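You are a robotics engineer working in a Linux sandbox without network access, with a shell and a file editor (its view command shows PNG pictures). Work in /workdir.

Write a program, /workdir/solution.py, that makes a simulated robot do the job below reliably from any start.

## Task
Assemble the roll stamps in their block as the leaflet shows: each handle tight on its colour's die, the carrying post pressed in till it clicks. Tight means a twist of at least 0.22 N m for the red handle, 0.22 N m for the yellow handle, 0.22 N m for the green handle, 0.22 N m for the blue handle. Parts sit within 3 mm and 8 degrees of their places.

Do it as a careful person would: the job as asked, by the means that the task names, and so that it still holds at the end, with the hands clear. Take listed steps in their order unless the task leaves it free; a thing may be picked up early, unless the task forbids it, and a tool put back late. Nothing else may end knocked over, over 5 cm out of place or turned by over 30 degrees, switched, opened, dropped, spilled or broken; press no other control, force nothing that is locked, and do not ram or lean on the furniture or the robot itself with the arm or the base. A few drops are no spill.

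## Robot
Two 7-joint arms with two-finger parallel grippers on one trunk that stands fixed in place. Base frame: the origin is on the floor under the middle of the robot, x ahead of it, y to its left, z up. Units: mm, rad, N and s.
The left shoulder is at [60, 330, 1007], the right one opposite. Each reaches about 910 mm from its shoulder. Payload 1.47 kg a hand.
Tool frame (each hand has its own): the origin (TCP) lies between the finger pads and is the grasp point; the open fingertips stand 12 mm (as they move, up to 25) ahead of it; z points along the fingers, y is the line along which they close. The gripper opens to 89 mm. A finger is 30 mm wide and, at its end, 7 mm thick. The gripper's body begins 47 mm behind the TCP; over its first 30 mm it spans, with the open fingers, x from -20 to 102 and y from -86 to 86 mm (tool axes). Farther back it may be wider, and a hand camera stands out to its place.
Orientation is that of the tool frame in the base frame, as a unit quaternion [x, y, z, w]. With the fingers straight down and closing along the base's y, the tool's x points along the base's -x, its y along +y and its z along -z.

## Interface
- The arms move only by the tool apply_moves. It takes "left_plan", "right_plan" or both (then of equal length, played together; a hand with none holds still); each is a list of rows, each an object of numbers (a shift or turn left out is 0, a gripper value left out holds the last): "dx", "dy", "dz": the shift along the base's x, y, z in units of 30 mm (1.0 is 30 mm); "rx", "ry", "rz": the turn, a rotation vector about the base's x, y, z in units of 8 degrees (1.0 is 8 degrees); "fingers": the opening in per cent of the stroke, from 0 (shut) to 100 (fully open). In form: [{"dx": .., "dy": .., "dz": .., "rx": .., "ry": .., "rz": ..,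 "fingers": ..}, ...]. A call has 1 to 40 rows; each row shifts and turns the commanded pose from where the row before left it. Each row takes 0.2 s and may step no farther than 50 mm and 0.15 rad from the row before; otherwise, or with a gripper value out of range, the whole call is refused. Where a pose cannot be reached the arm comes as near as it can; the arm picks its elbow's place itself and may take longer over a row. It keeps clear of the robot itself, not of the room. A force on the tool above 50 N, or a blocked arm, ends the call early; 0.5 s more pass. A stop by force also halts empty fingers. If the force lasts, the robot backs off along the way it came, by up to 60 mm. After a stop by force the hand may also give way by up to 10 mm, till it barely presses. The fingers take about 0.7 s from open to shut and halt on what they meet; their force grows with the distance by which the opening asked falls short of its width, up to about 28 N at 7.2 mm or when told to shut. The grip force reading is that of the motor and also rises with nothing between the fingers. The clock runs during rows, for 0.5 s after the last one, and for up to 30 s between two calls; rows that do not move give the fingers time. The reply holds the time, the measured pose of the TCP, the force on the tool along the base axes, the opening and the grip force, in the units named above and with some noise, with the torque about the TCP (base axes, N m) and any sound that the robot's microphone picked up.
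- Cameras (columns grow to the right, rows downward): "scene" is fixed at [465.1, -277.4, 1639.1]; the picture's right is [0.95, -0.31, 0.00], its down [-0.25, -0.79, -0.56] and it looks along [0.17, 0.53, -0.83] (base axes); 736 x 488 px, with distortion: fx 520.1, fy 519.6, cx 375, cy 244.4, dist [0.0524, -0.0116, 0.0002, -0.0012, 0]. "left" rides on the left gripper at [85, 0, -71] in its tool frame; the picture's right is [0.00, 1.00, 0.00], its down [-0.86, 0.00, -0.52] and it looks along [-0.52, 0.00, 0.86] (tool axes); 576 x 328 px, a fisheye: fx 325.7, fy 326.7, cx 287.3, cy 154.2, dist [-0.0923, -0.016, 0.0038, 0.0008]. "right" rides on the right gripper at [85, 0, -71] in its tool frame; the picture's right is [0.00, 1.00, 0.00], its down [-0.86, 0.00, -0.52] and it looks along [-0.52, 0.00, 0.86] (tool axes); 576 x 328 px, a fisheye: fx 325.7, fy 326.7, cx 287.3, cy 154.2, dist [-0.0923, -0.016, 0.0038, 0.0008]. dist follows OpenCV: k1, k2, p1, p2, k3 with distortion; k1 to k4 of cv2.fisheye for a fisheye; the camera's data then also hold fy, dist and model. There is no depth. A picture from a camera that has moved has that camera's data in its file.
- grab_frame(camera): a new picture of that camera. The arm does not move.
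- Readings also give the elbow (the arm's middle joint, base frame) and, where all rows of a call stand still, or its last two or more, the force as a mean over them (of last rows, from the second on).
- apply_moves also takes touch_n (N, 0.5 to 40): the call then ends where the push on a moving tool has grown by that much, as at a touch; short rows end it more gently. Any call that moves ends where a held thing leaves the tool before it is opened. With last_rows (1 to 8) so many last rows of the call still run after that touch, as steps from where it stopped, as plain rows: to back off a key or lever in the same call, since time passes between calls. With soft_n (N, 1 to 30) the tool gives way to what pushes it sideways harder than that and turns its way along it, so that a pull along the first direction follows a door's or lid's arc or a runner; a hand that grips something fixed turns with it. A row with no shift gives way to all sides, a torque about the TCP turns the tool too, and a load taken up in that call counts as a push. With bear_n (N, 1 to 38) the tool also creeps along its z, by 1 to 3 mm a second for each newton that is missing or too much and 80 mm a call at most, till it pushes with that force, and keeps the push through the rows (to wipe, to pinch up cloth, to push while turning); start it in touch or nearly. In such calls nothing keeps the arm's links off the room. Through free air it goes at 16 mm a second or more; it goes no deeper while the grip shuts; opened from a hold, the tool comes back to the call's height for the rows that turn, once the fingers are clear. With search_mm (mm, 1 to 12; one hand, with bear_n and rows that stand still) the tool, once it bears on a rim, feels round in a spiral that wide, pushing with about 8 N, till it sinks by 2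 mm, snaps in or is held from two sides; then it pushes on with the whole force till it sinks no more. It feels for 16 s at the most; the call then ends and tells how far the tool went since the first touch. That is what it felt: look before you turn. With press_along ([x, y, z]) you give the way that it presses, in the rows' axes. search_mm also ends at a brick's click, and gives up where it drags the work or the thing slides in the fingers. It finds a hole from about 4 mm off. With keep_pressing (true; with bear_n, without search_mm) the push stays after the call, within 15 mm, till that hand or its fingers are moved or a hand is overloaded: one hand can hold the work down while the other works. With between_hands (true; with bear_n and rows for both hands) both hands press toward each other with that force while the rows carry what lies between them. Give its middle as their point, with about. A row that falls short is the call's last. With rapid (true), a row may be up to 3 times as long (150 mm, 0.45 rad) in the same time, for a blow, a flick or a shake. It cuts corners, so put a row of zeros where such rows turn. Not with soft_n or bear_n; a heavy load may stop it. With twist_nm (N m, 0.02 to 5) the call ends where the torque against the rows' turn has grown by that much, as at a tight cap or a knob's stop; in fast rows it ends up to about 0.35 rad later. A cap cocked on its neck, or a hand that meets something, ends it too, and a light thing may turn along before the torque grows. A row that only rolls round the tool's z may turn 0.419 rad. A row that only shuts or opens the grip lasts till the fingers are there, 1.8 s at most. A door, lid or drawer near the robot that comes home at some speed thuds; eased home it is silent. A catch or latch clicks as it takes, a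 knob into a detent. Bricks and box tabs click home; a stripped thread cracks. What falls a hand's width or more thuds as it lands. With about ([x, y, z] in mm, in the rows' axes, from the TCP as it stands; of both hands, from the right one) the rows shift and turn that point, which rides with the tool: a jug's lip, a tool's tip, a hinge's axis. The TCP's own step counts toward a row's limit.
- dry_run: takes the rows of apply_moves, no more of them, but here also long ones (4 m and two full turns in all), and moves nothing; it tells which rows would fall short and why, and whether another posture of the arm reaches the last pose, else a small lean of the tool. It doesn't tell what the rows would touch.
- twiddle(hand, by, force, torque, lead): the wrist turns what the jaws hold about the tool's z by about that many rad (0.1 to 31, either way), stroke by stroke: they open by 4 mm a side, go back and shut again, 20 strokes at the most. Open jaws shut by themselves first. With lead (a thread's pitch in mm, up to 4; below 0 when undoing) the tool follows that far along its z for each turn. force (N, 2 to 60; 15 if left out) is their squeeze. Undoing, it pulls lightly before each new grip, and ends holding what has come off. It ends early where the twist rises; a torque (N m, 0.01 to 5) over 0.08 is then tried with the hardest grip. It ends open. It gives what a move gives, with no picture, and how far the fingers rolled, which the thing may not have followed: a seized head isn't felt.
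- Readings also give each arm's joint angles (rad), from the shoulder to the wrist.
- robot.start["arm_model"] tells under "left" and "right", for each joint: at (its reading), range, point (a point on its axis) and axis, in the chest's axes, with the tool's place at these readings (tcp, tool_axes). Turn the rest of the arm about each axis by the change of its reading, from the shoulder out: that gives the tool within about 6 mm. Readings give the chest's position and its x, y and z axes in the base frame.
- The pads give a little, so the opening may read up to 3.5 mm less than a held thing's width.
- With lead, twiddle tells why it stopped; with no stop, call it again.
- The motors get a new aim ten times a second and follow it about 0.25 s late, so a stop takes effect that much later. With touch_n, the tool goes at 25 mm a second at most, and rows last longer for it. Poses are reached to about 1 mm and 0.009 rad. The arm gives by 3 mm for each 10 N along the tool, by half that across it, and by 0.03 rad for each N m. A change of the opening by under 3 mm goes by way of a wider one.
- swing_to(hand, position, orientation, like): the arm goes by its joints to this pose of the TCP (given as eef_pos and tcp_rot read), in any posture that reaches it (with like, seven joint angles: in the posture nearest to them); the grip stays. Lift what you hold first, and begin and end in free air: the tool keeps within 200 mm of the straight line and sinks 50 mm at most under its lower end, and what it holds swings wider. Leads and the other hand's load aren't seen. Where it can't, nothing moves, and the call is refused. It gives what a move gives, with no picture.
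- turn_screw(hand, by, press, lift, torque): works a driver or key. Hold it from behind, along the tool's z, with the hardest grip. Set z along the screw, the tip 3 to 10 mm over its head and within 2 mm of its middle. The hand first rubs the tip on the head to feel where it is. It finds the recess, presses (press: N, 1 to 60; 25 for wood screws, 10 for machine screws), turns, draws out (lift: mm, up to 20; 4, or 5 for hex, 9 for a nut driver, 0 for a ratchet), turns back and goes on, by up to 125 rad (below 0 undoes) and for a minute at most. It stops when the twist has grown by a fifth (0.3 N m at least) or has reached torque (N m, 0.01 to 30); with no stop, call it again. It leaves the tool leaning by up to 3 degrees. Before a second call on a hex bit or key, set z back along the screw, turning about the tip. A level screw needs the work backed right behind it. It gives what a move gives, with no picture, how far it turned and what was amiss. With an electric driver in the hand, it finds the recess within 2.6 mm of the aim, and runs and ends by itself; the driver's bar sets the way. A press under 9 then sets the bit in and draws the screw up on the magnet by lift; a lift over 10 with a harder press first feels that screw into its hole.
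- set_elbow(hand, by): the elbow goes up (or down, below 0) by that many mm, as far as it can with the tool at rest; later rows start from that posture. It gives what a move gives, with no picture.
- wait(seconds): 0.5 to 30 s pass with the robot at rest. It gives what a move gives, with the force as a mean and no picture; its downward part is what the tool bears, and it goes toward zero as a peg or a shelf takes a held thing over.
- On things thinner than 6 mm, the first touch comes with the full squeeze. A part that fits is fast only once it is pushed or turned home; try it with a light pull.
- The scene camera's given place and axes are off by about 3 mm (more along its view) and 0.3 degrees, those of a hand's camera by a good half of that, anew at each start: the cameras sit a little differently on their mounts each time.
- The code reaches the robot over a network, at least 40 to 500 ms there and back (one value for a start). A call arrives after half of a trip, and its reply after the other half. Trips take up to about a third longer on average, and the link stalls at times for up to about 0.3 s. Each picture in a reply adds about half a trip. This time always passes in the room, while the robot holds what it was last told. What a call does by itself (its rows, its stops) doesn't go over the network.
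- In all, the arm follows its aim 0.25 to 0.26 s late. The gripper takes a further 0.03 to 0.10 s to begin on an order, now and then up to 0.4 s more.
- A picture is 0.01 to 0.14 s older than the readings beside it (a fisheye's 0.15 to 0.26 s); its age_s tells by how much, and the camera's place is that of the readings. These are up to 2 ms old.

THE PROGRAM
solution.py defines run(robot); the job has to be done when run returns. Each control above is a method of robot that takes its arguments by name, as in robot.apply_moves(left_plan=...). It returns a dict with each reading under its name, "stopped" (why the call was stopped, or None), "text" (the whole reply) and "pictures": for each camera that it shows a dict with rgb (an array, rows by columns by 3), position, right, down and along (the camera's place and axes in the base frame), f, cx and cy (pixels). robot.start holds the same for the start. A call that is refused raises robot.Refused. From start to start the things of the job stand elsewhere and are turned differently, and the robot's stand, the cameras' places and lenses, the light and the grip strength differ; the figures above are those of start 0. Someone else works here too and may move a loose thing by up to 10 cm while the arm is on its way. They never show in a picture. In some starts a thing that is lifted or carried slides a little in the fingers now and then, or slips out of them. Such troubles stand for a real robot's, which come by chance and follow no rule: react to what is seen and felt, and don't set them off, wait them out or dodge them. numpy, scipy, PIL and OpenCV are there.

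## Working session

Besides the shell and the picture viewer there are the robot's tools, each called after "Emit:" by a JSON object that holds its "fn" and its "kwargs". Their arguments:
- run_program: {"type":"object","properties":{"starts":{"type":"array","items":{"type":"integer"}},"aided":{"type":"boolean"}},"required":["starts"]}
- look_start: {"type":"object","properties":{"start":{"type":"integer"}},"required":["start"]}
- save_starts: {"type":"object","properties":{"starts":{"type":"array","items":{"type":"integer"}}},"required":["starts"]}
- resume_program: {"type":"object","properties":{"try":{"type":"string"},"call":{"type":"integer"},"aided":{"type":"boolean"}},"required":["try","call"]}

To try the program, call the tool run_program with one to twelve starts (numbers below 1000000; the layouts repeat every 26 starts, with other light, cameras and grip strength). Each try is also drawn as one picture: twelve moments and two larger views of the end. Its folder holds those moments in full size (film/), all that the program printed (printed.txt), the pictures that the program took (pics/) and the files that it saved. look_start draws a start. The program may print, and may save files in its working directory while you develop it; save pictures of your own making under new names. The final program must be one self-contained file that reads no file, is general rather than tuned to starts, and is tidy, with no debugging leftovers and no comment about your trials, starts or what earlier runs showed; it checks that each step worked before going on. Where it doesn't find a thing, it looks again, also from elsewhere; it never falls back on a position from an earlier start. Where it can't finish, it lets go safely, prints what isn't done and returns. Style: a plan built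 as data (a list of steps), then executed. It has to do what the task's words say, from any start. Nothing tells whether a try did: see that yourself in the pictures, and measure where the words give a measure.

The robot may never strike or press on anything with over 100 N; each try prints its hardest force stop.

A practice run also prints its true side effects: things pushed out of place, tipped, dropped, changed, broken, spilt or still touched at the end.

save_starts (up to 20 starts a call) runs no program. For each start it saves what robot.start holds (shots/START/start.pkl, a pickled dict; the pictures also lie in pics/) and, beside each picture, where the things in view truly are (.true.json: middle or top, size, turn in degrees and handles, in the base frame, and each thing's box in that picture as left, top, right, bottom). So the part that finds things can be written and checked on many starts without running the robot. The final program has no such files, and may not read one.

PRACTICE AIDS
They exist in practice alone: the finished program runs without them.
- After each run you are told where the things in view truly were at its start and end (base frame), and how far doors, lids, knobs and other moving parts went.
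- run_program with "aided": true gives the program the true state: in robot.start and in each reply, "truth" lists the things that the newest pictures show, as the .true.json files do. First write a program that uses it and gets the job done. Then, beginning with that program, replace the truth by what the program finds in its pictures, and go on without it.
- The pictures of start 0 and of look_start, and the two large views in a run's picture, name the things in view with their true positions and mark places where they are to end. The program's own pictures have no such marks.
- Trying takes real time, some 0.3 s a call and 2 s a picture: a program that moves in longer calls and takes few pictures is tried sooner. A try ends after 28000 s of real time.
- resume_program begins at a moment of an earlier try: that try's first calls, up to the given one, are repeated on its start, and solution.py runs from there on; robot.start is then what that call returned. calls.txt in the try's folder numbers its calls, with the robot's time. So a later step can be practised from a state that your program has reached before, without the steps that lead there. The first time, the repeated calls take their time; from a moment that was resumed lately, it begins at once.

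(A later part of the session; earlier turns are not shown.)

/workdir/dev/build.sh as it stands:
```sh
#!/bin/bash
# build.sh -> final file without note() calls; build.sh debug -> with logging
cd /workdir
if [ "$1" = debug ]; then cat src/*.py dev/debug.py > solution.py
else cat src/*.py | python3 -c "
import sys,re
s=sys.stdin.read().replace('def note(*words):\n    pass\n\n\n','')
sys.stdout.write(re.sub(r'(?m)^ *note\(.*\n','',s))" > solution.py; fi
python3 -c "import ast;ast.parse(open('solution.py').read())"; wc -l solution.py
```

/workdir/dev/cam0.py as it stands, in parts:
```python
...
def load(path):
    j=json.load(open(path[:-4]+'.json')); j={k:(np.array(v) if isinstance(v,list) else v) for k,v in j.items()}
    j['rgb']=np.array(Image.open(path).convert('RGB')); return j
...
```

```bash
cd /workdir && ls runs | tail -3 && cut -c1-190 runs/022_start109/log.txt && python3 dev/t12.py runs/022_start109 | cut -c1-220
```

```text
021_start110
021_start111
022_start109
18 707s p6 block 0.75 <723.9 194.5 740.0|0.0 0.0 -84.8>
18 707s p6 assigned green handle 0.73 <836.2 193.3 752.8|-67.5 63.1 74.9>
24 723s p9 locate green handle [832.86 243.55 758.11] left 3 0.73 <837.6 196.8 752.8|-68.1 62.7 75.6>
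24 723s p9 STEP start_handle green handle
24 723s p9 drag green handle left <836.9 215.7 796.9|145.3 -65.4 45.8> <826.0 350.3 796.9|145.3 -65.4 45.8>
36 757s p12 locate green handle [822.57 381.52 758.11] left 3 0.75 <827.2 332.1 752.8|-68.6 62.4 76.2>
36 757s p12 plan green handle left [0 34 80] rest <818.2 379.5 774.5|114.4 121.2 12.2> <585.0 330.0 740.0|0.0 0.0 -75.0>
38 772s p13 sight green handle 0.72 <-0.1 1.0 1.4|0.2 0.0 0.0>
40 774s p14 sight green handle 0.72 <0.1 -0.6 -0.9|0.2 0.0 0.0>
43 778s p15 sight green handle 0.61 <-0.1 -0.7 -2.4|0.8 0.2 0.0>
43 778s p15 picked green handle 33.60 <-48.6 -0.4 26.4|-137.3 -0.8 -115.5> <-1.7 -0.2 3.4|-0.2 -0.0 0.0>
47 790s p16 hold green handle 0.78 0.78 <0.1 -0.0 0.3|-0.0 -0.1 0.0>
51 797s p16 plan green handle left [0 34 10] seat <582.9 330.0 799.2|179.3 -0.0 15.7> <728.8 141.5 799.0|-0.0 0.0 -9.8>
53 802s p17 sight green handle 0.79 <0.1 -2.4 0.0|-0.0 -0.0 -0.0>
55 804s p18 sight green handle 0.75 <0.2 0.6 0.0|0.0 0.0 0.0>
58 809s p19 sight green handle 0.62 <-0.3 -0.6 0.0|-0.0 -0.0 0.0>
58 809s p19 picked green handle 33.60 <-8.7 0.6 59.2|179.2 -0.4 15.1> <2.0 0.2 4.1|-0.0 0.0 -1.1>
61 816s p20 hold green handle 0.78 0.76 <-0.0 -0.0 0.1|-0.0 0.0 0.0>
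61 816s p20 measure block 0.76 <-1.0 0.2 0.0|0.0 0.0 -0.1>
63 820s p20 lowered green handle -0.20 [0.00 -0.90 -0.40] <-0.5 -0.3 0.1|0.0 -0.3 0.5>
63 820s p20 sunk -0.20 <-0.5 -0.3 0.1|0.0 -0.3 0.5>
65 826s p20 started 210.00 <0.8 0.5 -0.8|-0.1 0.1 -138.0> [0.10 -0.20 0.70]
68 829s p21 seated green handle 0.75 <0.5 0.2 0.0|0.0 0.0 0.0>
70 834s p21 END cpu 37.49
09 green handle l lean35 plan [-11. 135.] touch dz-1.0 end dz-1.1 from [835 226 756] t84 moved [-11. 136.] t84
```

```bash
cd /workdir && dev/build.sh && python3 dev/lint.py; awk 'length>120' solution.py | wc -l; grep -n -i "note\|truth\|debug\|open(\|pickle\|start[0-9]\|trial" solution.py; grep -n "print(" solution.py; rm -rf /tmp/src_023; cp -r src /tmp/src_023; cp solution.py /tmp/solution_023.py; md5sum solution.py
```

```text
1667 solution.py
undefined []
unused ['_', '__post_init__', '__init__']
unread attrs set()
long []
0
1665:            print(f'Stopped, as {trouble}. Not fitted: {", ".join(undone) or "nothing"}.')
1667:    print('All four stamps are assembled and the post has clicked.')
d29f9ff9970f484eb8faa2d5ab7ac823  solution.py
```

Emit:
{"fn": "run_program", "kwargs": {"starts": [112,113,114,115,116,117,118,119,120,121]}}

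```text
start 112: the program ran to its end; ended at 1109 s after 482 calls; force stops 0; side effects: none; picture: runs/023_start112/film.png
truly, at the start (base frame, mm): marble stamp block middle [740.0, 182.0, 756.0], turned -80.0 degrees; red kaiser die middle [693.0, 412.0, 761.0], turned -81.0 degrees; ferrule middle [622.0, 271.0, 745.0], turned 9.0 degrees; yellow cross die middle [602.0, 533.0, 761.0], turned -58.0 degrees; ferrule middle [586.0, 222.0, 745.0], turned -2.0 degrees; green star die middle [875.0, 421.0, 761.0], turned -66.0 degrees; ferrule middle [567.0, 98.0, 745.0], turned 22.0 degrees; blue flower die middle [597.0, 440.0, 761.0], turned -12.0 degrees; ferrule middle [623.0, 10.0, 745.0], turned 33.0 degrees; red handle middle [670.0, -194.0, 770.0], turned -23.0 degrees; yellow handle middle [558.0, 15.0, 770.0], turned -10.0 degrees; green handle middle [562.0, -60.0, 770.0], turned -32.0 degrees; blue handle middle [596.0, -179.0, 770.0], turned 7.0 degrees; carrying post middle [779.0, -94.0, 808.0], turned -66.0 degrees; starter tin middle [629.0, -300.0, 749.0], turned -84.0 degrees; sea salt box middle [729.0, -300.0, 749.0], turned -94.0 degrees
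truly, at the end (base frame, mm): marble stamp block middle [740.0, 182.0, 756.0], turned -80.0 degrees; red kaiser die middle [721.0, 307.0, 781.0], turned -82.0 degrees; ferrule middle [719.0, 306.0, 789.0], turned 3.0 degrees; yellow cross die middle [731.0, 234.0, 781.0], turned -82.0 degrees; ferrule middle [731.0, 234.0, 789.0], turned 8.0 degrees; green star die middle [750.0, 130.0, 781.0], turned -142.0 degrees; ferrule middle [749.0, 130.0, 789.0], turned 29.0 degrees; blue flower die middle [762.0, 57.0, 781.0], turned -83.0 degrees; ferrule middle [762.0, 57.0, 789.0], turned 40.0 degrees; red handle middle [719.0, 307.0, 824.0], turned 122.0 degrees; yellow handle middle [731.0, 234.0, 824.0], turned 29.0 degrees; green handle middle [750.0, 130.0, 824.0], turned 52.0 degrees; blue handle middle [762.0, 57.0, 824.0], turned 64.0 degrees; carrying post middle [740.0, 182.0, 822.0], turned -80.0 degrees; green mailer left front ear middle [566.0, -486.0, 741.0], turned to -0.0 degrees (shut 90.0, open 0.0); green mailer left wall top middle [650.0, -442.0, 741.0], turned to 0.0 degrees (shut 90.0, open 0.0)
truly, parts that move: green mailer left front ear turns from 90 (shut) to 0 (open) degrees: -0 at the start, -0 to -0 on the way, -0 at the end; green mailer left wall top turns from 90 (shut) to 0 (open) degrees: 0 at the start, 0 to 0 on the way, 0 at the end
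All four stamps are assembled and the post has clicked.

start 113: the program ran to its end; ended at 1126 s after 433 calls; force stops 0; side effects: none; picture: runs/023_start113/film.png
truly, at the start (base frame, mm): marble stamp block middle [724.0, 171.0, 756.0], turned -103.0 degrees; red kaiser die middle [793.0, 443.0, 761.0], turned -91.0 degrees; ferrule middle [593.0, 263.0, 745.0], turned 5.0 degrees; yellow cross die middle [651.0, 503.0, 761.0], turned -83.0 degrees; ferrule middle [608.0, 203.0, 745.0], turned -2.0 degrees; green star die middle [875.0, 483.0, 761.0], turned -55.0 degrees; ferrule middle [551.0, 184.0, 745.0], turned -20.0 degrees; blue flower die middle [615.0, 417.0, 761.0], turned -51.0 degrees; ferrule middle [601.0, 44.0, 745.0], turned 2.0 degrees; red handle middle [705.0, -175.0, 770.0], turned -11.0 degrees; yellow handle middle [603.0, -65.0, 770.0], turned -9.0 degrees; green handle middle [705.0, -106.0, 770.0], turned 7.0 degrees; blue handle middle [592.0, -126.0, 770.0], turned -21.0 degrees; carrying post middle [791.0, -142.0, 808.0], turned -62.0 degrees; starter tin middle [629.0, -300.0, 749.0], turned -84.0 degrees; sea salt box middle [729.0, -300.0, 749.0], turned -94.0 degrees
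truly, at the end (base frame, mm): marble stamp block middle [724.0, 171.0, 756.0], turned -103.0 degrees; red kaiser die middle [755.0, 294.0, 781.0], turned -104.0 degrees; ferrule middle [753.0, 295.0, 789.0], turned 7.0 degrees; yellow cross die middle [736.0, 223.0, 781.0], turned -104.0 degrees; ferrule middle [737.0, 223.0, 789.0], turned -1.0 degrees; green star die middle [713.0, 119.0, 781.0], turned -165.0 degrees; ferrule middle [714.0, 119.0, 789.0], turned -21.0 degrees; blue flower die middle [697.0, 47.0, 781.0], turned -106.0 degrees; ferrule middle [696.0, 47.0, 789.0], turned -16.0 degrees; red handle middle [752.0, 295.0, 824.0], turned 62.0 degrees; yellow handle middle [736.0, 223.0, 824.0], turned 83.0 degrees; green handle middle [713.0, 119.0, 824.0], turned 76.0 degrees; blue handle middle [697.0, 47.0, 824.0], turned 54.0 degrees; carrying post middle [724.0, 171.0, 822.0], turned -103.0 degrees; green mailer left front ear middle [566.0, -486.0, 741.0], turned to -0.0 degrees (shut 90.0, open 0.0); green mailer left wall top middle [650.0, -442.0, 741.0], turned to 0.0 degrees (shut 90.0, open 0.0)
truly, parts that move: green mailer left front ear turns from 90 (shut) to 0 (open) degrees: -0 at the start, -0 to -0 on the way, -0 at the end; green mailer left wall top turns from 90 (shut) to 0 (open) degrees: 0 at the start, 0 to 0 on the way, 0 at the end
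All four stamps are assembled and the post has clicked.

start 114: the program ran to its end; ended at 1061 s after 450 calls; force stops 0; side effects: none; picture: runs/023_start114/film.png
truly, at the start (base frame, mm): marble stamp block middle [765.0, 192.0, 756.0], turned -107.0 degrees; red kaiser die middle [727.0, 436.0, 761.0], turned -71.0 degrees; ferrule middle [544.0, 198.0, 745.0], turned 23.0 degrees; yellow cross die middle [672.0, 547.0, 761.0], turned -92.0 degrees; ferrule middle [624.0, 254.0, 745.0], turned 16.0 degrees; green star die middle [899.0, 491.0, 761.0], turned -66.0 degrees; ferrule middle [621.0, 161.0, 745.0], turned -21.0 degrees; blue flower die middle [562.0, 347.0, 761.0], turned -39.0 degrees; ferrule middle [619.0, 75.0, 745.0], turned -2.0 degrees; red handle middle [706.0, -164.0, 770.0], turned -7.0 degrees; yellow handle middle [537.0, -68.0, 770.0], turned 5.0 degrees; green handle middle [649.0, -21.0, 770.0], turned 22.0 degrees; blue handle middle [569.0, -147.0, 770.0], turned -32.0 degrees; carrying post middle [792.0, -48.0, 808.0], turned -107.0 degrees; starter tin middle [629.0, -300.0, 749.0], turned -84.0 degrees; small stand middle [792.0, -48.0, 753.0], turned -107.0 degrees
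truly, at the end (base frame, mm): marble stamp block middle [765.0, 192.0, 756.0], turned -107.0 degrees; red kaiser die middle [806.0, 312.0, 781.0], turned -109.0 degrees; ferrule middle [749.0, 141.0, 789.0], turned 19.0 degrees; yellow cross die middle [781.0, 242.0, 781.0], turned -109.0 degrees; ferrule middle [782.0, 242.0, 789.0], turned 13.0 degrees; green star die middle [749.0, 141.0, 781.0], turned -109.0 degrees; ferrule middle [803.0, 313.0, 789.0], turned -11.0 degrees; blue flower die middle [727.0, 70.0, 781.0], turned -111.0 degrees; ferrule middle [727.0, 71.0, 789.0], turned 8.0 degrees; red handle middle [803.0, 313.0, 824.0], turned 84.0 degrees; yellow handle middle [781.0, 242.0, 824.0], turned 100.0 degrees; green handle middle [749.0, 141.0, 824.0], turned 93.0 degrees; blue handle middle [727.0, 70.0, 824.0], turned 47.0 degrees; carrying post middle [765.0, 192.0, 822.0], turned -107.0 degrees; green mailer left front ear middle [566.0, -486.0, 741.0], turned to -0.0 degrees (shut 90.0, open 0.0); green mailer left wall top middle [650.0, -442.0, 741.0], turned to 0.0 degrees (shut 90.0, open 0.0)
truly, parts that move: green mailer left front ear turns from 90 (shut) to 0 (open) degrees: -0 at the start, -0 to -0 on the way, -0 at the end; green mailer left wall top turns from 90 (shut) to 0 (open) degrees: 0 at the start, 0 to 0 on the way, 0 at the end; green mailer left inner wall turns from 90 (shut) to 0 (open) degrees: 0 at the start, 0 to 0 on the way, 0 at the end
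All four stamps are assembled and the post has clicked.

start 115: the program ran to its end; ended at 1063 s after 466 calls; force stops 0; side effects: none; picture: runs/023_start115/film.png
truly, at the start (base frame, mm): marble stamp block middle [737.0, 148.0, 756.0], turned -99.0 degrees; red kaiser die middle [772.0, 390.0, 761.0], turned -101.0 degrees; ferrule middle [556.0, 216.0, 745.0], turned -30.0 degrees; yellow cross die middle [587.0, 533.0, 761.0], turned -51.0 degrees; ferrule middle [629.0, 265.0, 745.0], turned 12.0 degrees; green star die middle [755.0, 535.0, 761.0], turned -56.0 degrees; ferrule middle [577.0, 128.0, 745.0], turned 15.0 degrees; blue flower die middle [639.0, 382.0, 761.0], turned -57.0 degrees; ferrule middle [633.0, 117.0, 745.0], turned -17.0 degrees; red handle middle [692.0, -123.0, 770.0], turned -10.0 degrees; yellow handle middle [558.0, 37.0, 770.0], turned 0.0 degrees; green handle middle [597.0, -32.0, 770.0], turned 4.0 degrees; blue handle middle [715.0, -213.0, 770.0], turned -25.0 degrees; carrying post middle [828.0, -125.0, 808.0], turned -102.0 degrees; starter tin middle [629.0, -300.0, 749.0], turned -84.0 degrees; sea salt box middle [729.0, -300.0, 749.0], turned -94.0 degrees
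truly, at the end (base frame, mm): marble stamp block middle [737.0, 148.0, 756.0], turned -99.0 degrees; red kaiser die middle [759.0, 273.0, 781.0], turned -100.0 degrees; ferrule middle [730.0, 95.0, 789.0], turned -41.0 degrees; yellow cross die middle [745.0, 200.0, 781.0], turned -100.0 degrees; ferrule middle [755.0, 273.0, 789.0], turned 2.0 degrees; green star die middle [729.0, 95.0, 781.0], turned -101.0 degrees; ferrule middle [745.0, 200.0, 789.0], turned 13.0 degrees; blue flower die middle [718.0, 22.0, 781.0], turned -102.0 degrees; ferrule middle [718.0, 23.0, 789.0], turned -30.0 degrees; red handle middle [756.0, 273.0, 824.0], turned 71.0 degrees; yellow handle middle [745.0, 200.0, 824.0], turned 76.0 degrees; green handle middle [729.0, 95.0, 824.0], turned 70.0 degrees; blue handle middle [718.0, 22.0, 824.0], turned 62.0 degrees; carrying post middle [737.0, 148.0, 822.0], turned -99.0 degrees; green mailer left front ear middle [566.0, -486.0, 741.0], turned to -0.0 degrees (shut 90.0, open 0.0); green mailer left wall top middle [650.0, -442.0, 741.0], turned to 0.0 degrees (shut 90.0, open 0.0)
truly, parts that move: green mailer left front ear turns from 90 (shut) to 0 (open) degrees: -0 at the start, -0 to -0 on the way, -0 at the end; green mailer left wall top turns from 90 (shut) to 0 (open) degrees: 0 at the start, 0 to 0 on the way, 0 at the end
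All four stamps are assembled and the post has clicked.

start 116: the program ran to its end; ended at 1040 s after 439 calls; force stops 0; side effects: none; picture: runs/023_start116/film.png
truly, at the start (base frame, mm): marble stamp block middle [727.0, 190.0, 756.0], turned -104.0 degrees; red kaiser die middle [699.0, 420.0, 761.0], turned -105.0 degrees; ferrule middle [550.0, 230.0, 745.0], turned 30.0 degrees; yellow cross die middle [676.0, 517.0, 761.0], turned -92.0 degrees; ferrule middle [598.0, 235.0, 745.0], turned -10.0 degrees; green star die middle [835.0, 548.0, 761.0], turned -31.0 degrees; ferrule middle [609.0, 136.0, 745.0], turned -25.0 degrees; blue flower die middle [584.0, 409.0, 761.0], turned -8.0 degrees; ferrule middle [604.0, 32.0, 745.0], turned 34.0 degrees; red handle middle [781.0, -96.0, 770.0], turned -27.0 degrees; yellow handle middle [575.0, -43.0, 770.0], turned -20.0 degrees; green handle middle [659.0, -53.0, 770.0], turned 11.0 degrees; blue handle middle [602.0, -184.0, 770.0], turned 2.0 degrees; carrying post middle [857.0, -103.0, 808.0], turned -75.0 degrees; starter tin middle [629.0, -300.0, 749.0], turned -84.0 degrees; sea salt box middle [729.0, -300.0, 749.0], turned -94.0 degrees
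truly, at the end (base frame, mm): marble stamp block middle [727.0, 191.0, 756.0], turned -104.0 degrees; red kaiser die middle [761.0, 313.0, 781.0], turned -106.0 degrees; ferrule middle [696.0, 68.0, 789.0], turned 25.0 degrees; yellow cross die middle [740.0, 242.0, 781.0], turned -106.0 degrees; ferrule middle [759.0, 313.0, 789.0], turned 5.0 degrees; green star die middle [714.0, 139.0, 781.0], turned -166.0 degrees; ferrule middle [741.0, 241.0, 789.0], turned -11.0 degrees; blue flower die middle [696.0, 67.0, 781.0], turned -63.0 degrees; ferrule middle [715.0, 139.0, 789.0], turned 48.0 degrees; red handle middle [758.0, 314.0, 824.0], turned 74.0 degrees; yellow handle middle [740.0, 242.0, 824.0], turned 60.0 degrees; green handle middle [714.0, 139.0, 824.0], turned 81.0 degrees; blue handle middle [696.0, 67.0, 824.0], turned 79.0 degrees; carrying post middle [727.0, 191.0, 822.0], turned -104.0 degrees; green mailer left front ear middle [566.0, -486.0, 741.0], turned to -0.0 degrees (shut 90.0, open 0.0); green mailer left wall top middle [650.0, -442.0, 741.0], turned to 0.0 degrees (shut 90.0, open 0.0)
truly, parts that move: green mailer left front ear turns from 90 (shut) to 0 (open) degrees: -0 at the start, -0 to -0 on the way, -0 at the end; green mailer left wall top turns from 90 (shut) to 0 (open) degrees: 0 at the start, 0 to 0 on the way, 0 at the end
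All four stamps are assembled and the post has clicked.

start 117: the program ran to its end; ended at 1075 s after 405 calls; force stops 0; side effects: none; picture: runs/023_start117/film.png
truly, at the start (base frame, mm): marble stamp block middle [722.0, 197.0, 756.0], turned -87.0 degrees; red kaiser die middle [721.0, 431.0, 761.0], turned -95.0 degrees; ferrule middle [622.0, 313.0, 745.0], turned 34.0 degrees; yellow cross die middle [575.0, 516.0, 761.0], turned -72.0 degrees; ferrule middle [615.0, 252.0, 745.0], turned -35.0 degrees; green star die middle [718.0, 539.0, 761.0], turned -29.0 degrees; ferrule middle [552.0, 145.0, 745.0], turned 30.0 degrees; blue flower die middle [624.0, 434.0, 761.0], turned -12.0 degrees; ferrule middle [561.0, 88.0, 745.0], turned -17.0 degrees; red handle middle [785.0, -177.0, 770.0], turned 5.0 degrees; yellow handle middle [575.0, -32.0, 770.0], turned 11.0 degrees; green handle middle [716.0, -77.0, 770.0], turned 0.0 degrees; blue handle middle [667.0, -188.0, 770.0], turned 28.0 degrees; carrying post middle [875.0, -61.0, 808.0], turned -110.0 degrees; starter tin middle [629.0, -300.0, 749.0], turned -84.0 degrees; sea salt box middle [729.0, -300.0, 749.0], turned -94.0 degrees
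truly, at the end (base frame, mm): marble stamp block middle [722.0, 197.0, 756.0], turned -87.0 degrees; red kaiser die middle [718.0, 324.0, 781.0], turned -88.0 degrees; ferrule middle [725.0, 144.0, 789.0], turned 20.0 degrees; yellow cross die middle [719.0, 250.0, 781.0], turned -88.0 degrees; ferrule middle [716.0, 324.0, 789.0], turned -20.0 degrees; green star die middle [725.0, 144.0, 781.0], turned -89.0 degrees; ferrule middle [719.0, 249.0, 789.0], turned 32.0 degrees; blue flower die middle [729.0, 70.0, 781.0], turned -90.0 degrees; ferrule middle [729.0, 70.0, 789.0], turned -16.0 degrees; red handle middle [715.0, 324.0, 824.0], turned 106.0 degrees; yellow handle middle [719.0, 250.0, 824.0], turned 91.0 degrees; green handle middle [725.0, 144.0, 824.0], turned 70.0 degrees; blue handle middle [729.0, 70.0, 824.0], turned 108.0 degrees; carrying post middle [722.0, 197.0, 822.0], turned -87.0 degrees; green mailer left front ear middle [566.0, -486.0, 741.0], turned to -0.0 degrees (shut 90.0, open 0.0); green mailer left wall top middle [650.0, -442.0, 741.0], turned to 0.0 degrees (shut 90.0, open 0.0)
truly, parts that move: green mailer left front ear turns from 90 (shut) to 0 (open) degrees: -0 at the start, -0 to -0 on the way, -0 at the end; green mailer left wall top turns from 90 (shut) to 0 (open) degrees: 0 at the start, 0 to 0 on the way, 0 at the end
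All four stamps are assembled and the post has clicked.

start 118: the program ran to its end; ended at 1058 s after 420 calls; force stops 0; side effects: none; picture: runs/023_start118/film.png
truly, at the start (base frame, mm): marble stamp block middle [726.0, 148.0, 756.0], turned -91.0 degrees; red kaiser die middle [718.0, 454.0, 761.0], turned -63.0 degrees; ferrule middle [644.0, 368.0, 745.0], turned 1.0 degrees; yellow cross die middle [633.0, 547.0, 761.0], turned -97.0 degrees; ferrule middle [647.0, 224.0, 745.0], turned 16.0 degrees; green star die middle [843.0, 410.0, 761.0], turned -62.0 degrees; ferrule middle [568.0, 257.0, 745.0], turned -4.0 degrees; blue flower die middle [616.0, 474.0, 761.0], turned -3.0 degrees; ferrule middle [637.0, 82.0, 745.0], turned -8.0 degrees; red handle middle [778.0, -185.0, 770.0], turned -14.0 degrees; yellow handle middle [549.0, -56.0, 770.0], turned -11.0 degrees; green handle middle [627.0, 4.0, 770.0], turned -21.0 degrees; blue handle middle [646.0, -87.0, 770.0], turned 37.0 degrees; carrying post middle [777.0, -93.0, 808.0], turned -71.0 degrees; green mailer left front ear middle [566.0, -486.0, 741.0], turned to -0.0 degrees (shut 90.0, open 0.0); green mailer front wall middle [565.0, -600.0, 741.0], turned to 0.0 degrees (shut 90.0, open 0.0)
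truly, at the end (base frame, mm): marble stamp block middle [726.0, 148.0, 756.0], turned -91.0 degrees; red kaiser die middle [730.0, 275.0, 781.0], turned -92.0 degrees; ferrule middle [727.0, 201.0, 789.0], turned -15.0 degrees; yellow cross die middle [726.0, 201.0, 781.0], turned -91.0 degrees; ferrule middle [727.0, 275.0, 789.0], turned 29.0 degrees; green star die middle [725.0, 95.0, 781.0], turned -93.0 degrees; ferrule middle [725.0, 94.0, 789.0], turned -6.0 degrees; blue flower die middle [724.0, 21.0, 781.0], turned -48.0 degrees; ferrule middle [725.0, 20.0, 789.0], turned -12.0 degrees; red handle middle [727.0, 275.0, 824.0], turned 84.0 degrees; yellow handle middle [726.0, 201.0, 824.0], turned 78.0 degrees; green handle middle [725.0, 95.0, 824.0], turned 45.0 degrees; blue handle middle [724.0, 21.0, 824.0], turned 92.0 degrees; carrying post middle [726.0, 148.0, 822.0], turned -91.0 degrees; green mailer left front ear middle [566.0, -486.0, 741.0], turned to -0.0 degrees (shut 90.0, open 0.0); green mailer left wall top middle [650.0, -442.0, 741.0], turned to 0.0 degrees (shut 90.0, open 0.0)
truly, parts that move: green mailer left front ear turns from 90 (shut) to 0 (open) degrees: -0 at the start, -0 to -0 on the way, -0 at the end; green mailer front wall turns from 90 (shut) to 0 (open) degrees: 0 at the start, 0 to 0 on the way, 0 at the end; green mailer left wall top turns from 90 (shut) to 0 (open) degrees: 0 at the start, 0 to 0 on the way, 0 at the end
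All four stamps are assembled and the post has clicked.

start 119: the program ran to its end; ended at 991 s after 380 calls; force stops 0; side effects: none; picture: runs/023_start119/film.png
truly, at the start (base frame, mm): marble stamp block middle [707.0, 201.0, 756.0], turned -83.0 degrees; red kaiser die middle [685.0, 455.0, 761.0], turned -93.0 degrees; ferrule middle [544.0, 204.0, 745.0], turned 13.0 degrees; yellow cross die middle [696.0, 535.0, 761.0], turned -86.0 degrees; ferrule middle [596.0, 220.0, 745.0], turned -2.0 degrees; green star die middle [808.0, 500.0, 761.0], turned -42.0 degrees; ferrule middle [601.0, 161.0, 745.0], turned -7.0 degrees; blue flower die middle [577.0, 447.0, 761.0], turned -47.0 degrees; ferrule middle [544.0, 135.0, 745.0], turned -30.0 degrees; red handle middle [700.0, -150.0, 770.0], turned -2.0 degrees; yellow handle middle [595.0, -46.0, 770.0], turned -15.0 degrees; green handle middle [719.0, -56.0, 770.0], turned -38.0 degrees; blue handle middle [602.0, -186.0, 770.0], turned 16.0 degrees; carrying post middle [859.0, -125.0, 808.0], turned -56.0 degrees; starter tin middle [629.0, -300.0, 749.0], turned -84.0 degrees
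truly, at the end (base frame, mm): marble stamp block middle [707.0, 201.0, 756.0], turned -83.0 degrees; red kaiser die middle [694.0, 328.0, 781.0], turned -84.0 degrees; ferrule middle [723.0, 75.0, 789.0], turned 18.0 degrees; yellow cross die middle [701.0, 254.0, 781.0], turned -83.0 degrees; ferrule middle [692.0, 327.0, 789.0], turned 5.0 degrees; green star die middle [714.0, 149.0, 781.0], turned -85.0 degrees; ferrule middle [701.0, 254.0, 789.0], turned 2.0 degrees; blue flower die middle [723.0, 75.0, 781.0], turned -86.0 degrees; ferrule middle [715.0, 148.0, 789.0], turned -39.0 degrees; red handle middle [691.0, 327.0, 824.0], turned 86.0 degrees; yellow handle middle [701.0, 254.0, 824.0], turned 68.0 degrees; green handle middle [714.0, 149.0, 824.0], turned 32.0 degrees; blue handle middle [723.0, 75.0, 824.0], turned 96.0 degrees; carrying post middle [707.0, 201.0, 822.0], turned -83.0 degrees; green mailer left front ear middle [566.0, -486.0, 741.0], turned to -0.0 degrees (shut 90.0, open 0.0); green mailer left wall top middle [650.0, -442.0, 741.0], turned to 0.0 degrees (shut 90.0, open 0.0)
truly, parts that move: green mailer left front ear turns from 90 (shut) to 0 (open) degrees: -0 at the start, -0 to -0 on the way, -0 at the end; green mailer left wall top turns from 90 (shut) to 0 (open) degrees: 0 at the start, 0 to 0 on the way, 0 at the end
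All four stamps are assembled and the post has clicked.

start 120: the program ran to its end; ended at 1226 s after 486 calls; force stops 0; side effects: none; picture: runs/023_start120/film.png
truly, at the start (base frame, mm): marble stamp block middle [753.0, 189.0, 756.0], turned -79.0 degrees; red kaiser die middle [682.0, 450.0, 761.0], turned -62.0 degrees; ferrule middle [551.0, 156.0, 745.0], turned -33.0 degrees; yellow cross die middle [584.0, 513.0, 761.0], turned -32.0 degrees; ferrule middle [614.0, 230.0, 745.0], turned 36.0 degrees; green star die middle [857.0, 484.0, 761.0], turned -84.0 degrees; ferrule middle [552.0, 218.0, 745.0], turned -12.0 degrees; blue flower die middle [569.0, 383.0, 761.0], turned -23.0 degrees; ferrule middle [580.0, 85.0, 745.0], turned 14.0 degrees; red handle middle [675.0, -138.0, 770.0], turned 9.0 degrees; yellow handle middle [612.0, -64.0, 770.0], turned 0.0 degrees; green handle middle [704.0, -25.0, 770.0], turned 4.0 degrees; blue handle middle [547.0, -59.0, 770.0], turned -24.0 degrees; carrying post middle [792.0, -140.0, 808.0], turned -68.0 degrees; green mailer front wall middle [565.0, -600.0, 741.0], turned to 0.0 degrees (shut 90.0, open 0.0); green mailer left front ear middle [566.0, -486.0, 741.0], turned to -0.0 degrees (shut 90.0, open 0.0)
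truly, at the end (base frame, mm): marble stamp block middle [752.0, 189.0, 756.0], turned -78.0 degrees; red kaiser die middle [729.0, 313.0, 781.0], turned -80.0 degrees; ferrule middle [741.0, 241.0, 789.0], turned -22.0 degrees; yellow cross die middle [741.0, 241.0, 781.0], turned 10.0 degrees; ferrule middle [727.0, 312.0, 789.0], turned 40.0 degrees; green star die middle [763.0, 137.0, 781.0], turned -81.0 degrees; ferrule middle [762.0, 136.0, 789.0], turned -19.0 degrees; blue flower die middle [778.0, 64.0, 781.0], turned -36.0 degrees; ferrule middle [778.0, 64.0, 789.0], turned -23.0 degrees; red handle middle [726.0, 313.0, 824.0], turned 92.0 degrees; yellow handle middle [741.0, 241.0, 824.0], turned 79.0 degrees; green handle middle [763.0, 137.0, 824.0], turned 75.0 degrees; blue handle middle [778.0, 64.0, 824.0], turned 36.0 degrees; carrying post middle [752.0, 189.0, 822.0], turned -78.0 degrees; green mailer left front ear middle [566.0, -486.0, 741.0], turned to -0.0 degrees (shut 90.0, open 0.0); green mailer left wall top middle [650.0, -442.0, 741.0], turned to 0.0 degrees (shut 90.0, open 0.0)
truly, parts that move: green mailer front wall turns from 90 (shut) to 0 (open) degrees: 0 at the start, 0 to 0 on the way, 0 at the end; green mailer left front ear turns from 90 (shut) to 0 (open) degrees: -0 at the start, -0 to -0 on the way, -0 at the end; green mailer left wall top turns from 90 (shut) to 0 (open) degrees: 0 at the start, 0 to 0 on the way, 0 at the end
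All four stamps are assembled and the post has clicked.

start 121: the program ran to its end; ended at 1017 s after 445 calls; force stops 0; side effects: none; picture: runs/023_start121/film.png
truly, at the start (base frame, mm): marble stamp block middle [745.0, 149.0, 756.0], turned -92.0 degrees; red kaiser die middle [824.0, 453.0, 761.0], turned -90.0 degrees; ferrule middle [665.0, 206.0, 745.0], turned 18.0 degrees; yellow cross die middle [677.0, 559.0, 761.0], turned -59.0 degrees; ferrule middle [634.0, 281.0, 745.0], turned -37.0 degrees; green star die middle [922.0, 491.0, 761.0], turned -78.0 degrees; ferrule middle [564.0, 137.0, 745.0], turned -31.0 degrees; blue flower die middle [676.0, 371.0, 761.0], turned -19.0 degrees; ferrule middle [535.0, 193.0, 745.0], turned 20.0 degrees; red handle middle [713.0, -166.0, 770.0], turned -36.0 degrees; yellow handle middle [580.0, -86.0, 770.0], turned 1.0 degrees; green handle middle [654.0, -23.0, 770.0], turned 16.0 degrees; blue handle middle [639.0, -163.0, 770.0], turned 6.0 degrees; carrying post middle [794.0, -95.0, 808.0], turned -86.0 degrees
truly, at the end (base frame, mm): marble stamp block middle [745.0, 149.0, 756.0], turned -92.0 degrees; red kaiser die middle [752.0, 275.0, 781.0], turned -93.0 degrees; ferrule middle [749.0, 275.0, 789.0], turned 29.0 degrees; yellow cross die middle [747.0, 202.0, 781.0], turned -93.0 degrees; ferrule middle [747.0, 201.0, 789.0], turned -55.0 degrees; green star die middle [743.0, 96.0, 781.0], turned -34.0 degrees; ferrule middle [744.0, 96.0, 789.0], turned -36.0 degrees; blue flower die middle [741.0, 22.0, 781.0], turned -95.0 degrees; ferrule middle [741.0, 22.0, 789.0], turned 45.0 degrees; red handle middle [749.0, 275.0, 824.0], turned 63.0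 degrees; yellow handle middle [747.0, 202.0, 824.0], turned 92.0 degrees; green handle middle [743.0, 96.0, 824.0], turned 82.0 degrees; blue handle middle [741.0, 22.0, 824.0], turned 66.0 degrees; carrying post middle [745.0, 149.0, 822.0], turned -92.0 degrees; green mailer left front ear middle [566.0, -486.0, 741.0], turned to -0.0 degrees (shut 90.0, open 0.0); green mailer left wall top middle [650.0, -442.0, 741.0], turned to 0.0 degrees (shut 90.0, open 0.0)
truly, parts that move: green mailer left front ear turns from 90 (shut) to 0 (open) degrees: -0 at the start, -0 to -0 on the way, -0 at the end; green mailer left wall top turns from 90 (shut) to 0 (open) degrees: 0 at the start, 0 to 0 on the way, 0 at the end
All four stamps are assembled and the post has clicked.
```

```bash
cd /workdir; md5sum solution.py; ls runs/023_start112 runs/023_start112/film; ls runs/023_start112/pics | wc -l; ls runs/023_start112/pics | head -5; head -12 runs/023_start112/calls.txt; cat runs/023_start1*/calls.txt | sed 's/^[0-9]* *[0-9.]* s //' | sort | uniq -c | sort -rn | head; cat runs/023_start112/pics/$(ls runs/023_start112/pics | grep json | sed -n 20p)
```

```text
d29f9ff9970f484eb8faa2d5ab7ac823  solution.py
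runs/023_start112:
calls.txt
film
film.png
pics
printed.txt
solution.py

runs/023_start112/film:
00_0s.png
01_27s.png
02_97s.png
03_124s.png
04_182s.png
05_240s.png
06_351s.png
07_445s.png
08_620s.png
09_770s.png
10_1001s.png
11_1109s.png
206
000_left.json
000_left.png
000_right.json
000_right.png
000_scene.json
1 3.7 s swing_to
2 7.1 s swing_to
3 10.9 s apply_moves
4 11.1 s grab_frame
5 13.6 s apply_moves
6 13.7 s grab_frame
7 18.2 s apply_moves
8 19.4 s swing_to
9 21.3 s apply_moves
10 21.5 s grab_frame
11 24.0 s apply_moves
12 24.2 s grab_frame
   3285 apply_moves
    949 grab_frame
    172 swing_to
{"position": [803.4, 299.0, 908.0], "right": [-0.1404, -0.9901, 0.0002], "down": [-0.844, 0.1198, 0.5228], "along": [-0.5177, 0.0732, -0.8524], "f": 325.7, "cx": 287.3, "cy": 154.2, "fy": 326.7, "dist": [-0.0923, -0.016, 0.0038, 0.0008], "model": "fisheye", "age_s": 0.233}
```

View /workdir/runs/023_start120/film.png

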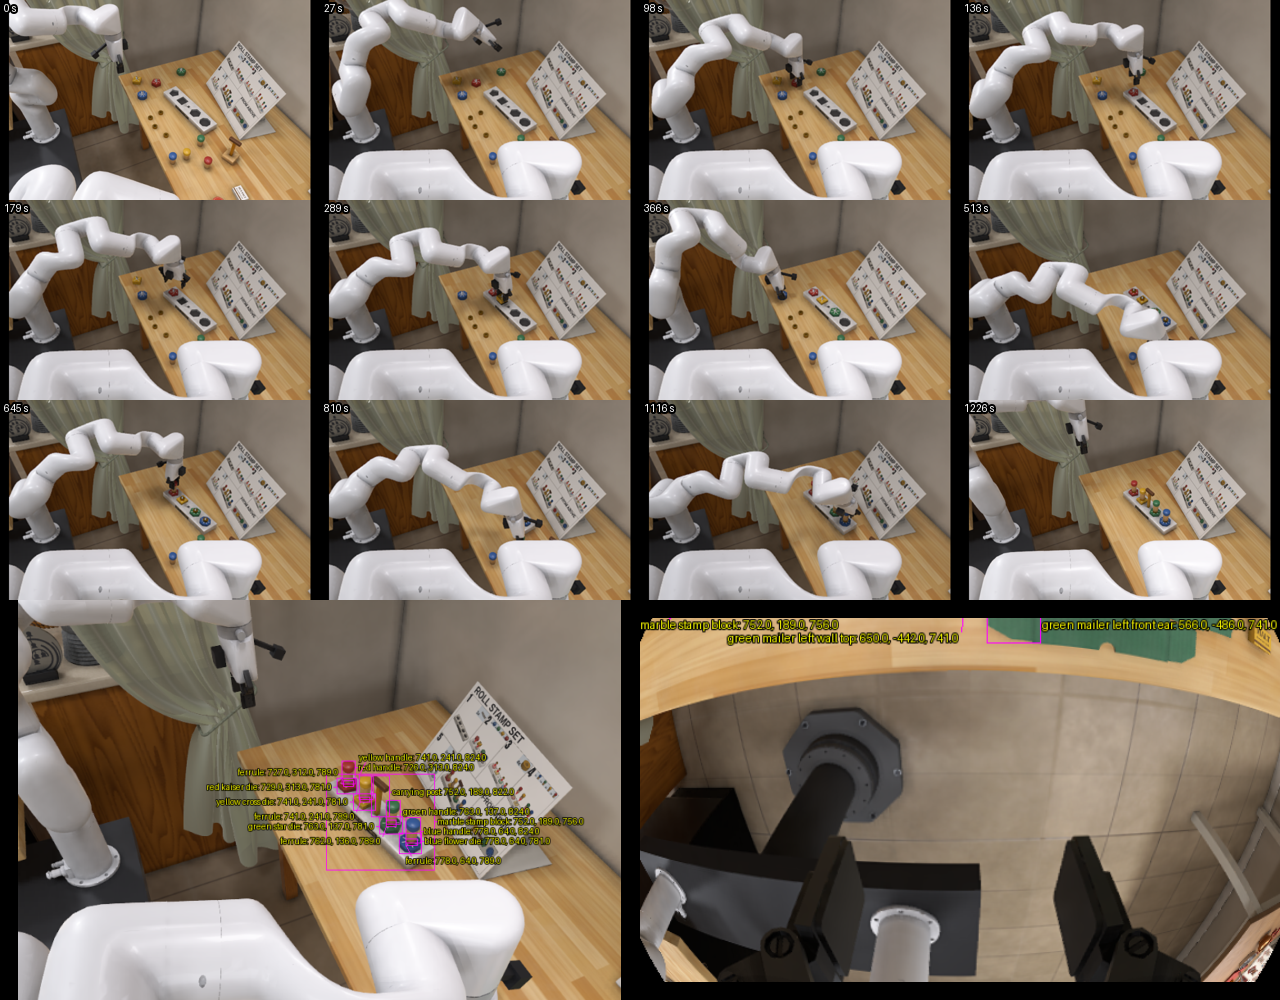

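```bash
cd /workdir && cat > dev/t24.py <<'E'
import glob,json,sys,cv2,numpy as np,os
# t24.py 'runs/023_*': where the program surveyed anew; the pictures before and after
rows=[]
for d in sorted(glob.glob(sys.argv[1])):
    fs=sorted(f for f in glob.glob(d+'/pics/*.json') if not os.path.basename(f).startswith('000'))
    P=[np.array(json.load(open(f))['position']) for f in fs]
    calls=[l.split() for l in open(d+'/calls.txt')]; grabs=[c for c in calls if c[-1]=='grab_frame']
    again=[i for i in range(1,len(fs)) if 'right' in fs[i] and np.linalg.norm(P[i]-P[0])<8]
    print(d[-3:],'pics',len(fs),len(grabs),'surveys at',[(i+1,grabs[i][0],grabs[i][1],'prev call',grabs[i-1][0]) for i in again])
    for i in again:
        ims=[]
        for k in (i-2,i-1,i+6,i+7):
            im=cv2.resize(cv2.imread(fs[min(k,len(fs)-1)][:-5]+'.png'),(440,250),interpolation=cv2.INTER_AREA); cv2.putText(im,'%s p%d'%(d[-3:],k+1),(3,16),0,.6,(255,0,255),2); ims.append(im)
        rows.append(np.hstack(ims))
for n in range(0,len(rows),6): cv2.imwrite('/workdir/pics/again%d.png'%(n//6),np.vstack(rows[n:n+6]))
print(len(rows))
ends=[]
for d in sorted(glob.glob(sys.argv[1])):
    im=cv2.imread(sorted(glob.glob(d+'/film/*.png'))[-1]); h,w=im.shape[:2]
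    im=cv2.resize(im[int(.15*h):int(.8*h),int(.38*w):int(.88*w)],(380,330),interpolation=cv2.INTER_CUBIC); cv2.putText(im,d[-3:],(3,18),0,.7,(255,0,255),2); ends.append(im)
while len(ends)%5: ends.append(ends[0]*0)
cv2.imwrite('/workdir/pics/ends.png',np.vstack([np.hstack(ends[i:i+5]) for i in range(0,len(ends),5)]))
E
python3 dev/t24.py 'runs/023_*'
```

```text
112 pics 100 100 surveys at [(68, '245', '527.6', 'prev call', '238')]
113 pics 101 101 surveys at [(55, '163', '340.4', 'prev call', '156')]
114 pics 86 86 surveys at []
115 pics 109 109 surveys at [(40, '118', '229.3', 'prev call', '111'), (82, '330', '769.1', 'prev call', '324')]
116 pics 102 102 surveys at [(55, '166', '298.8', 'prev call', '159')]
117 pics 86 86 surveys at []
118 pics 86 86 surveys at []
119 pics 81 81 surveys at []
120 pics 107 107 surveys at [(19, '52', '145.2', 'prev call', '46'), (29, '79', '226.6', 'prev call', '72')]
121 pics 91 91 surveys at []
7
```

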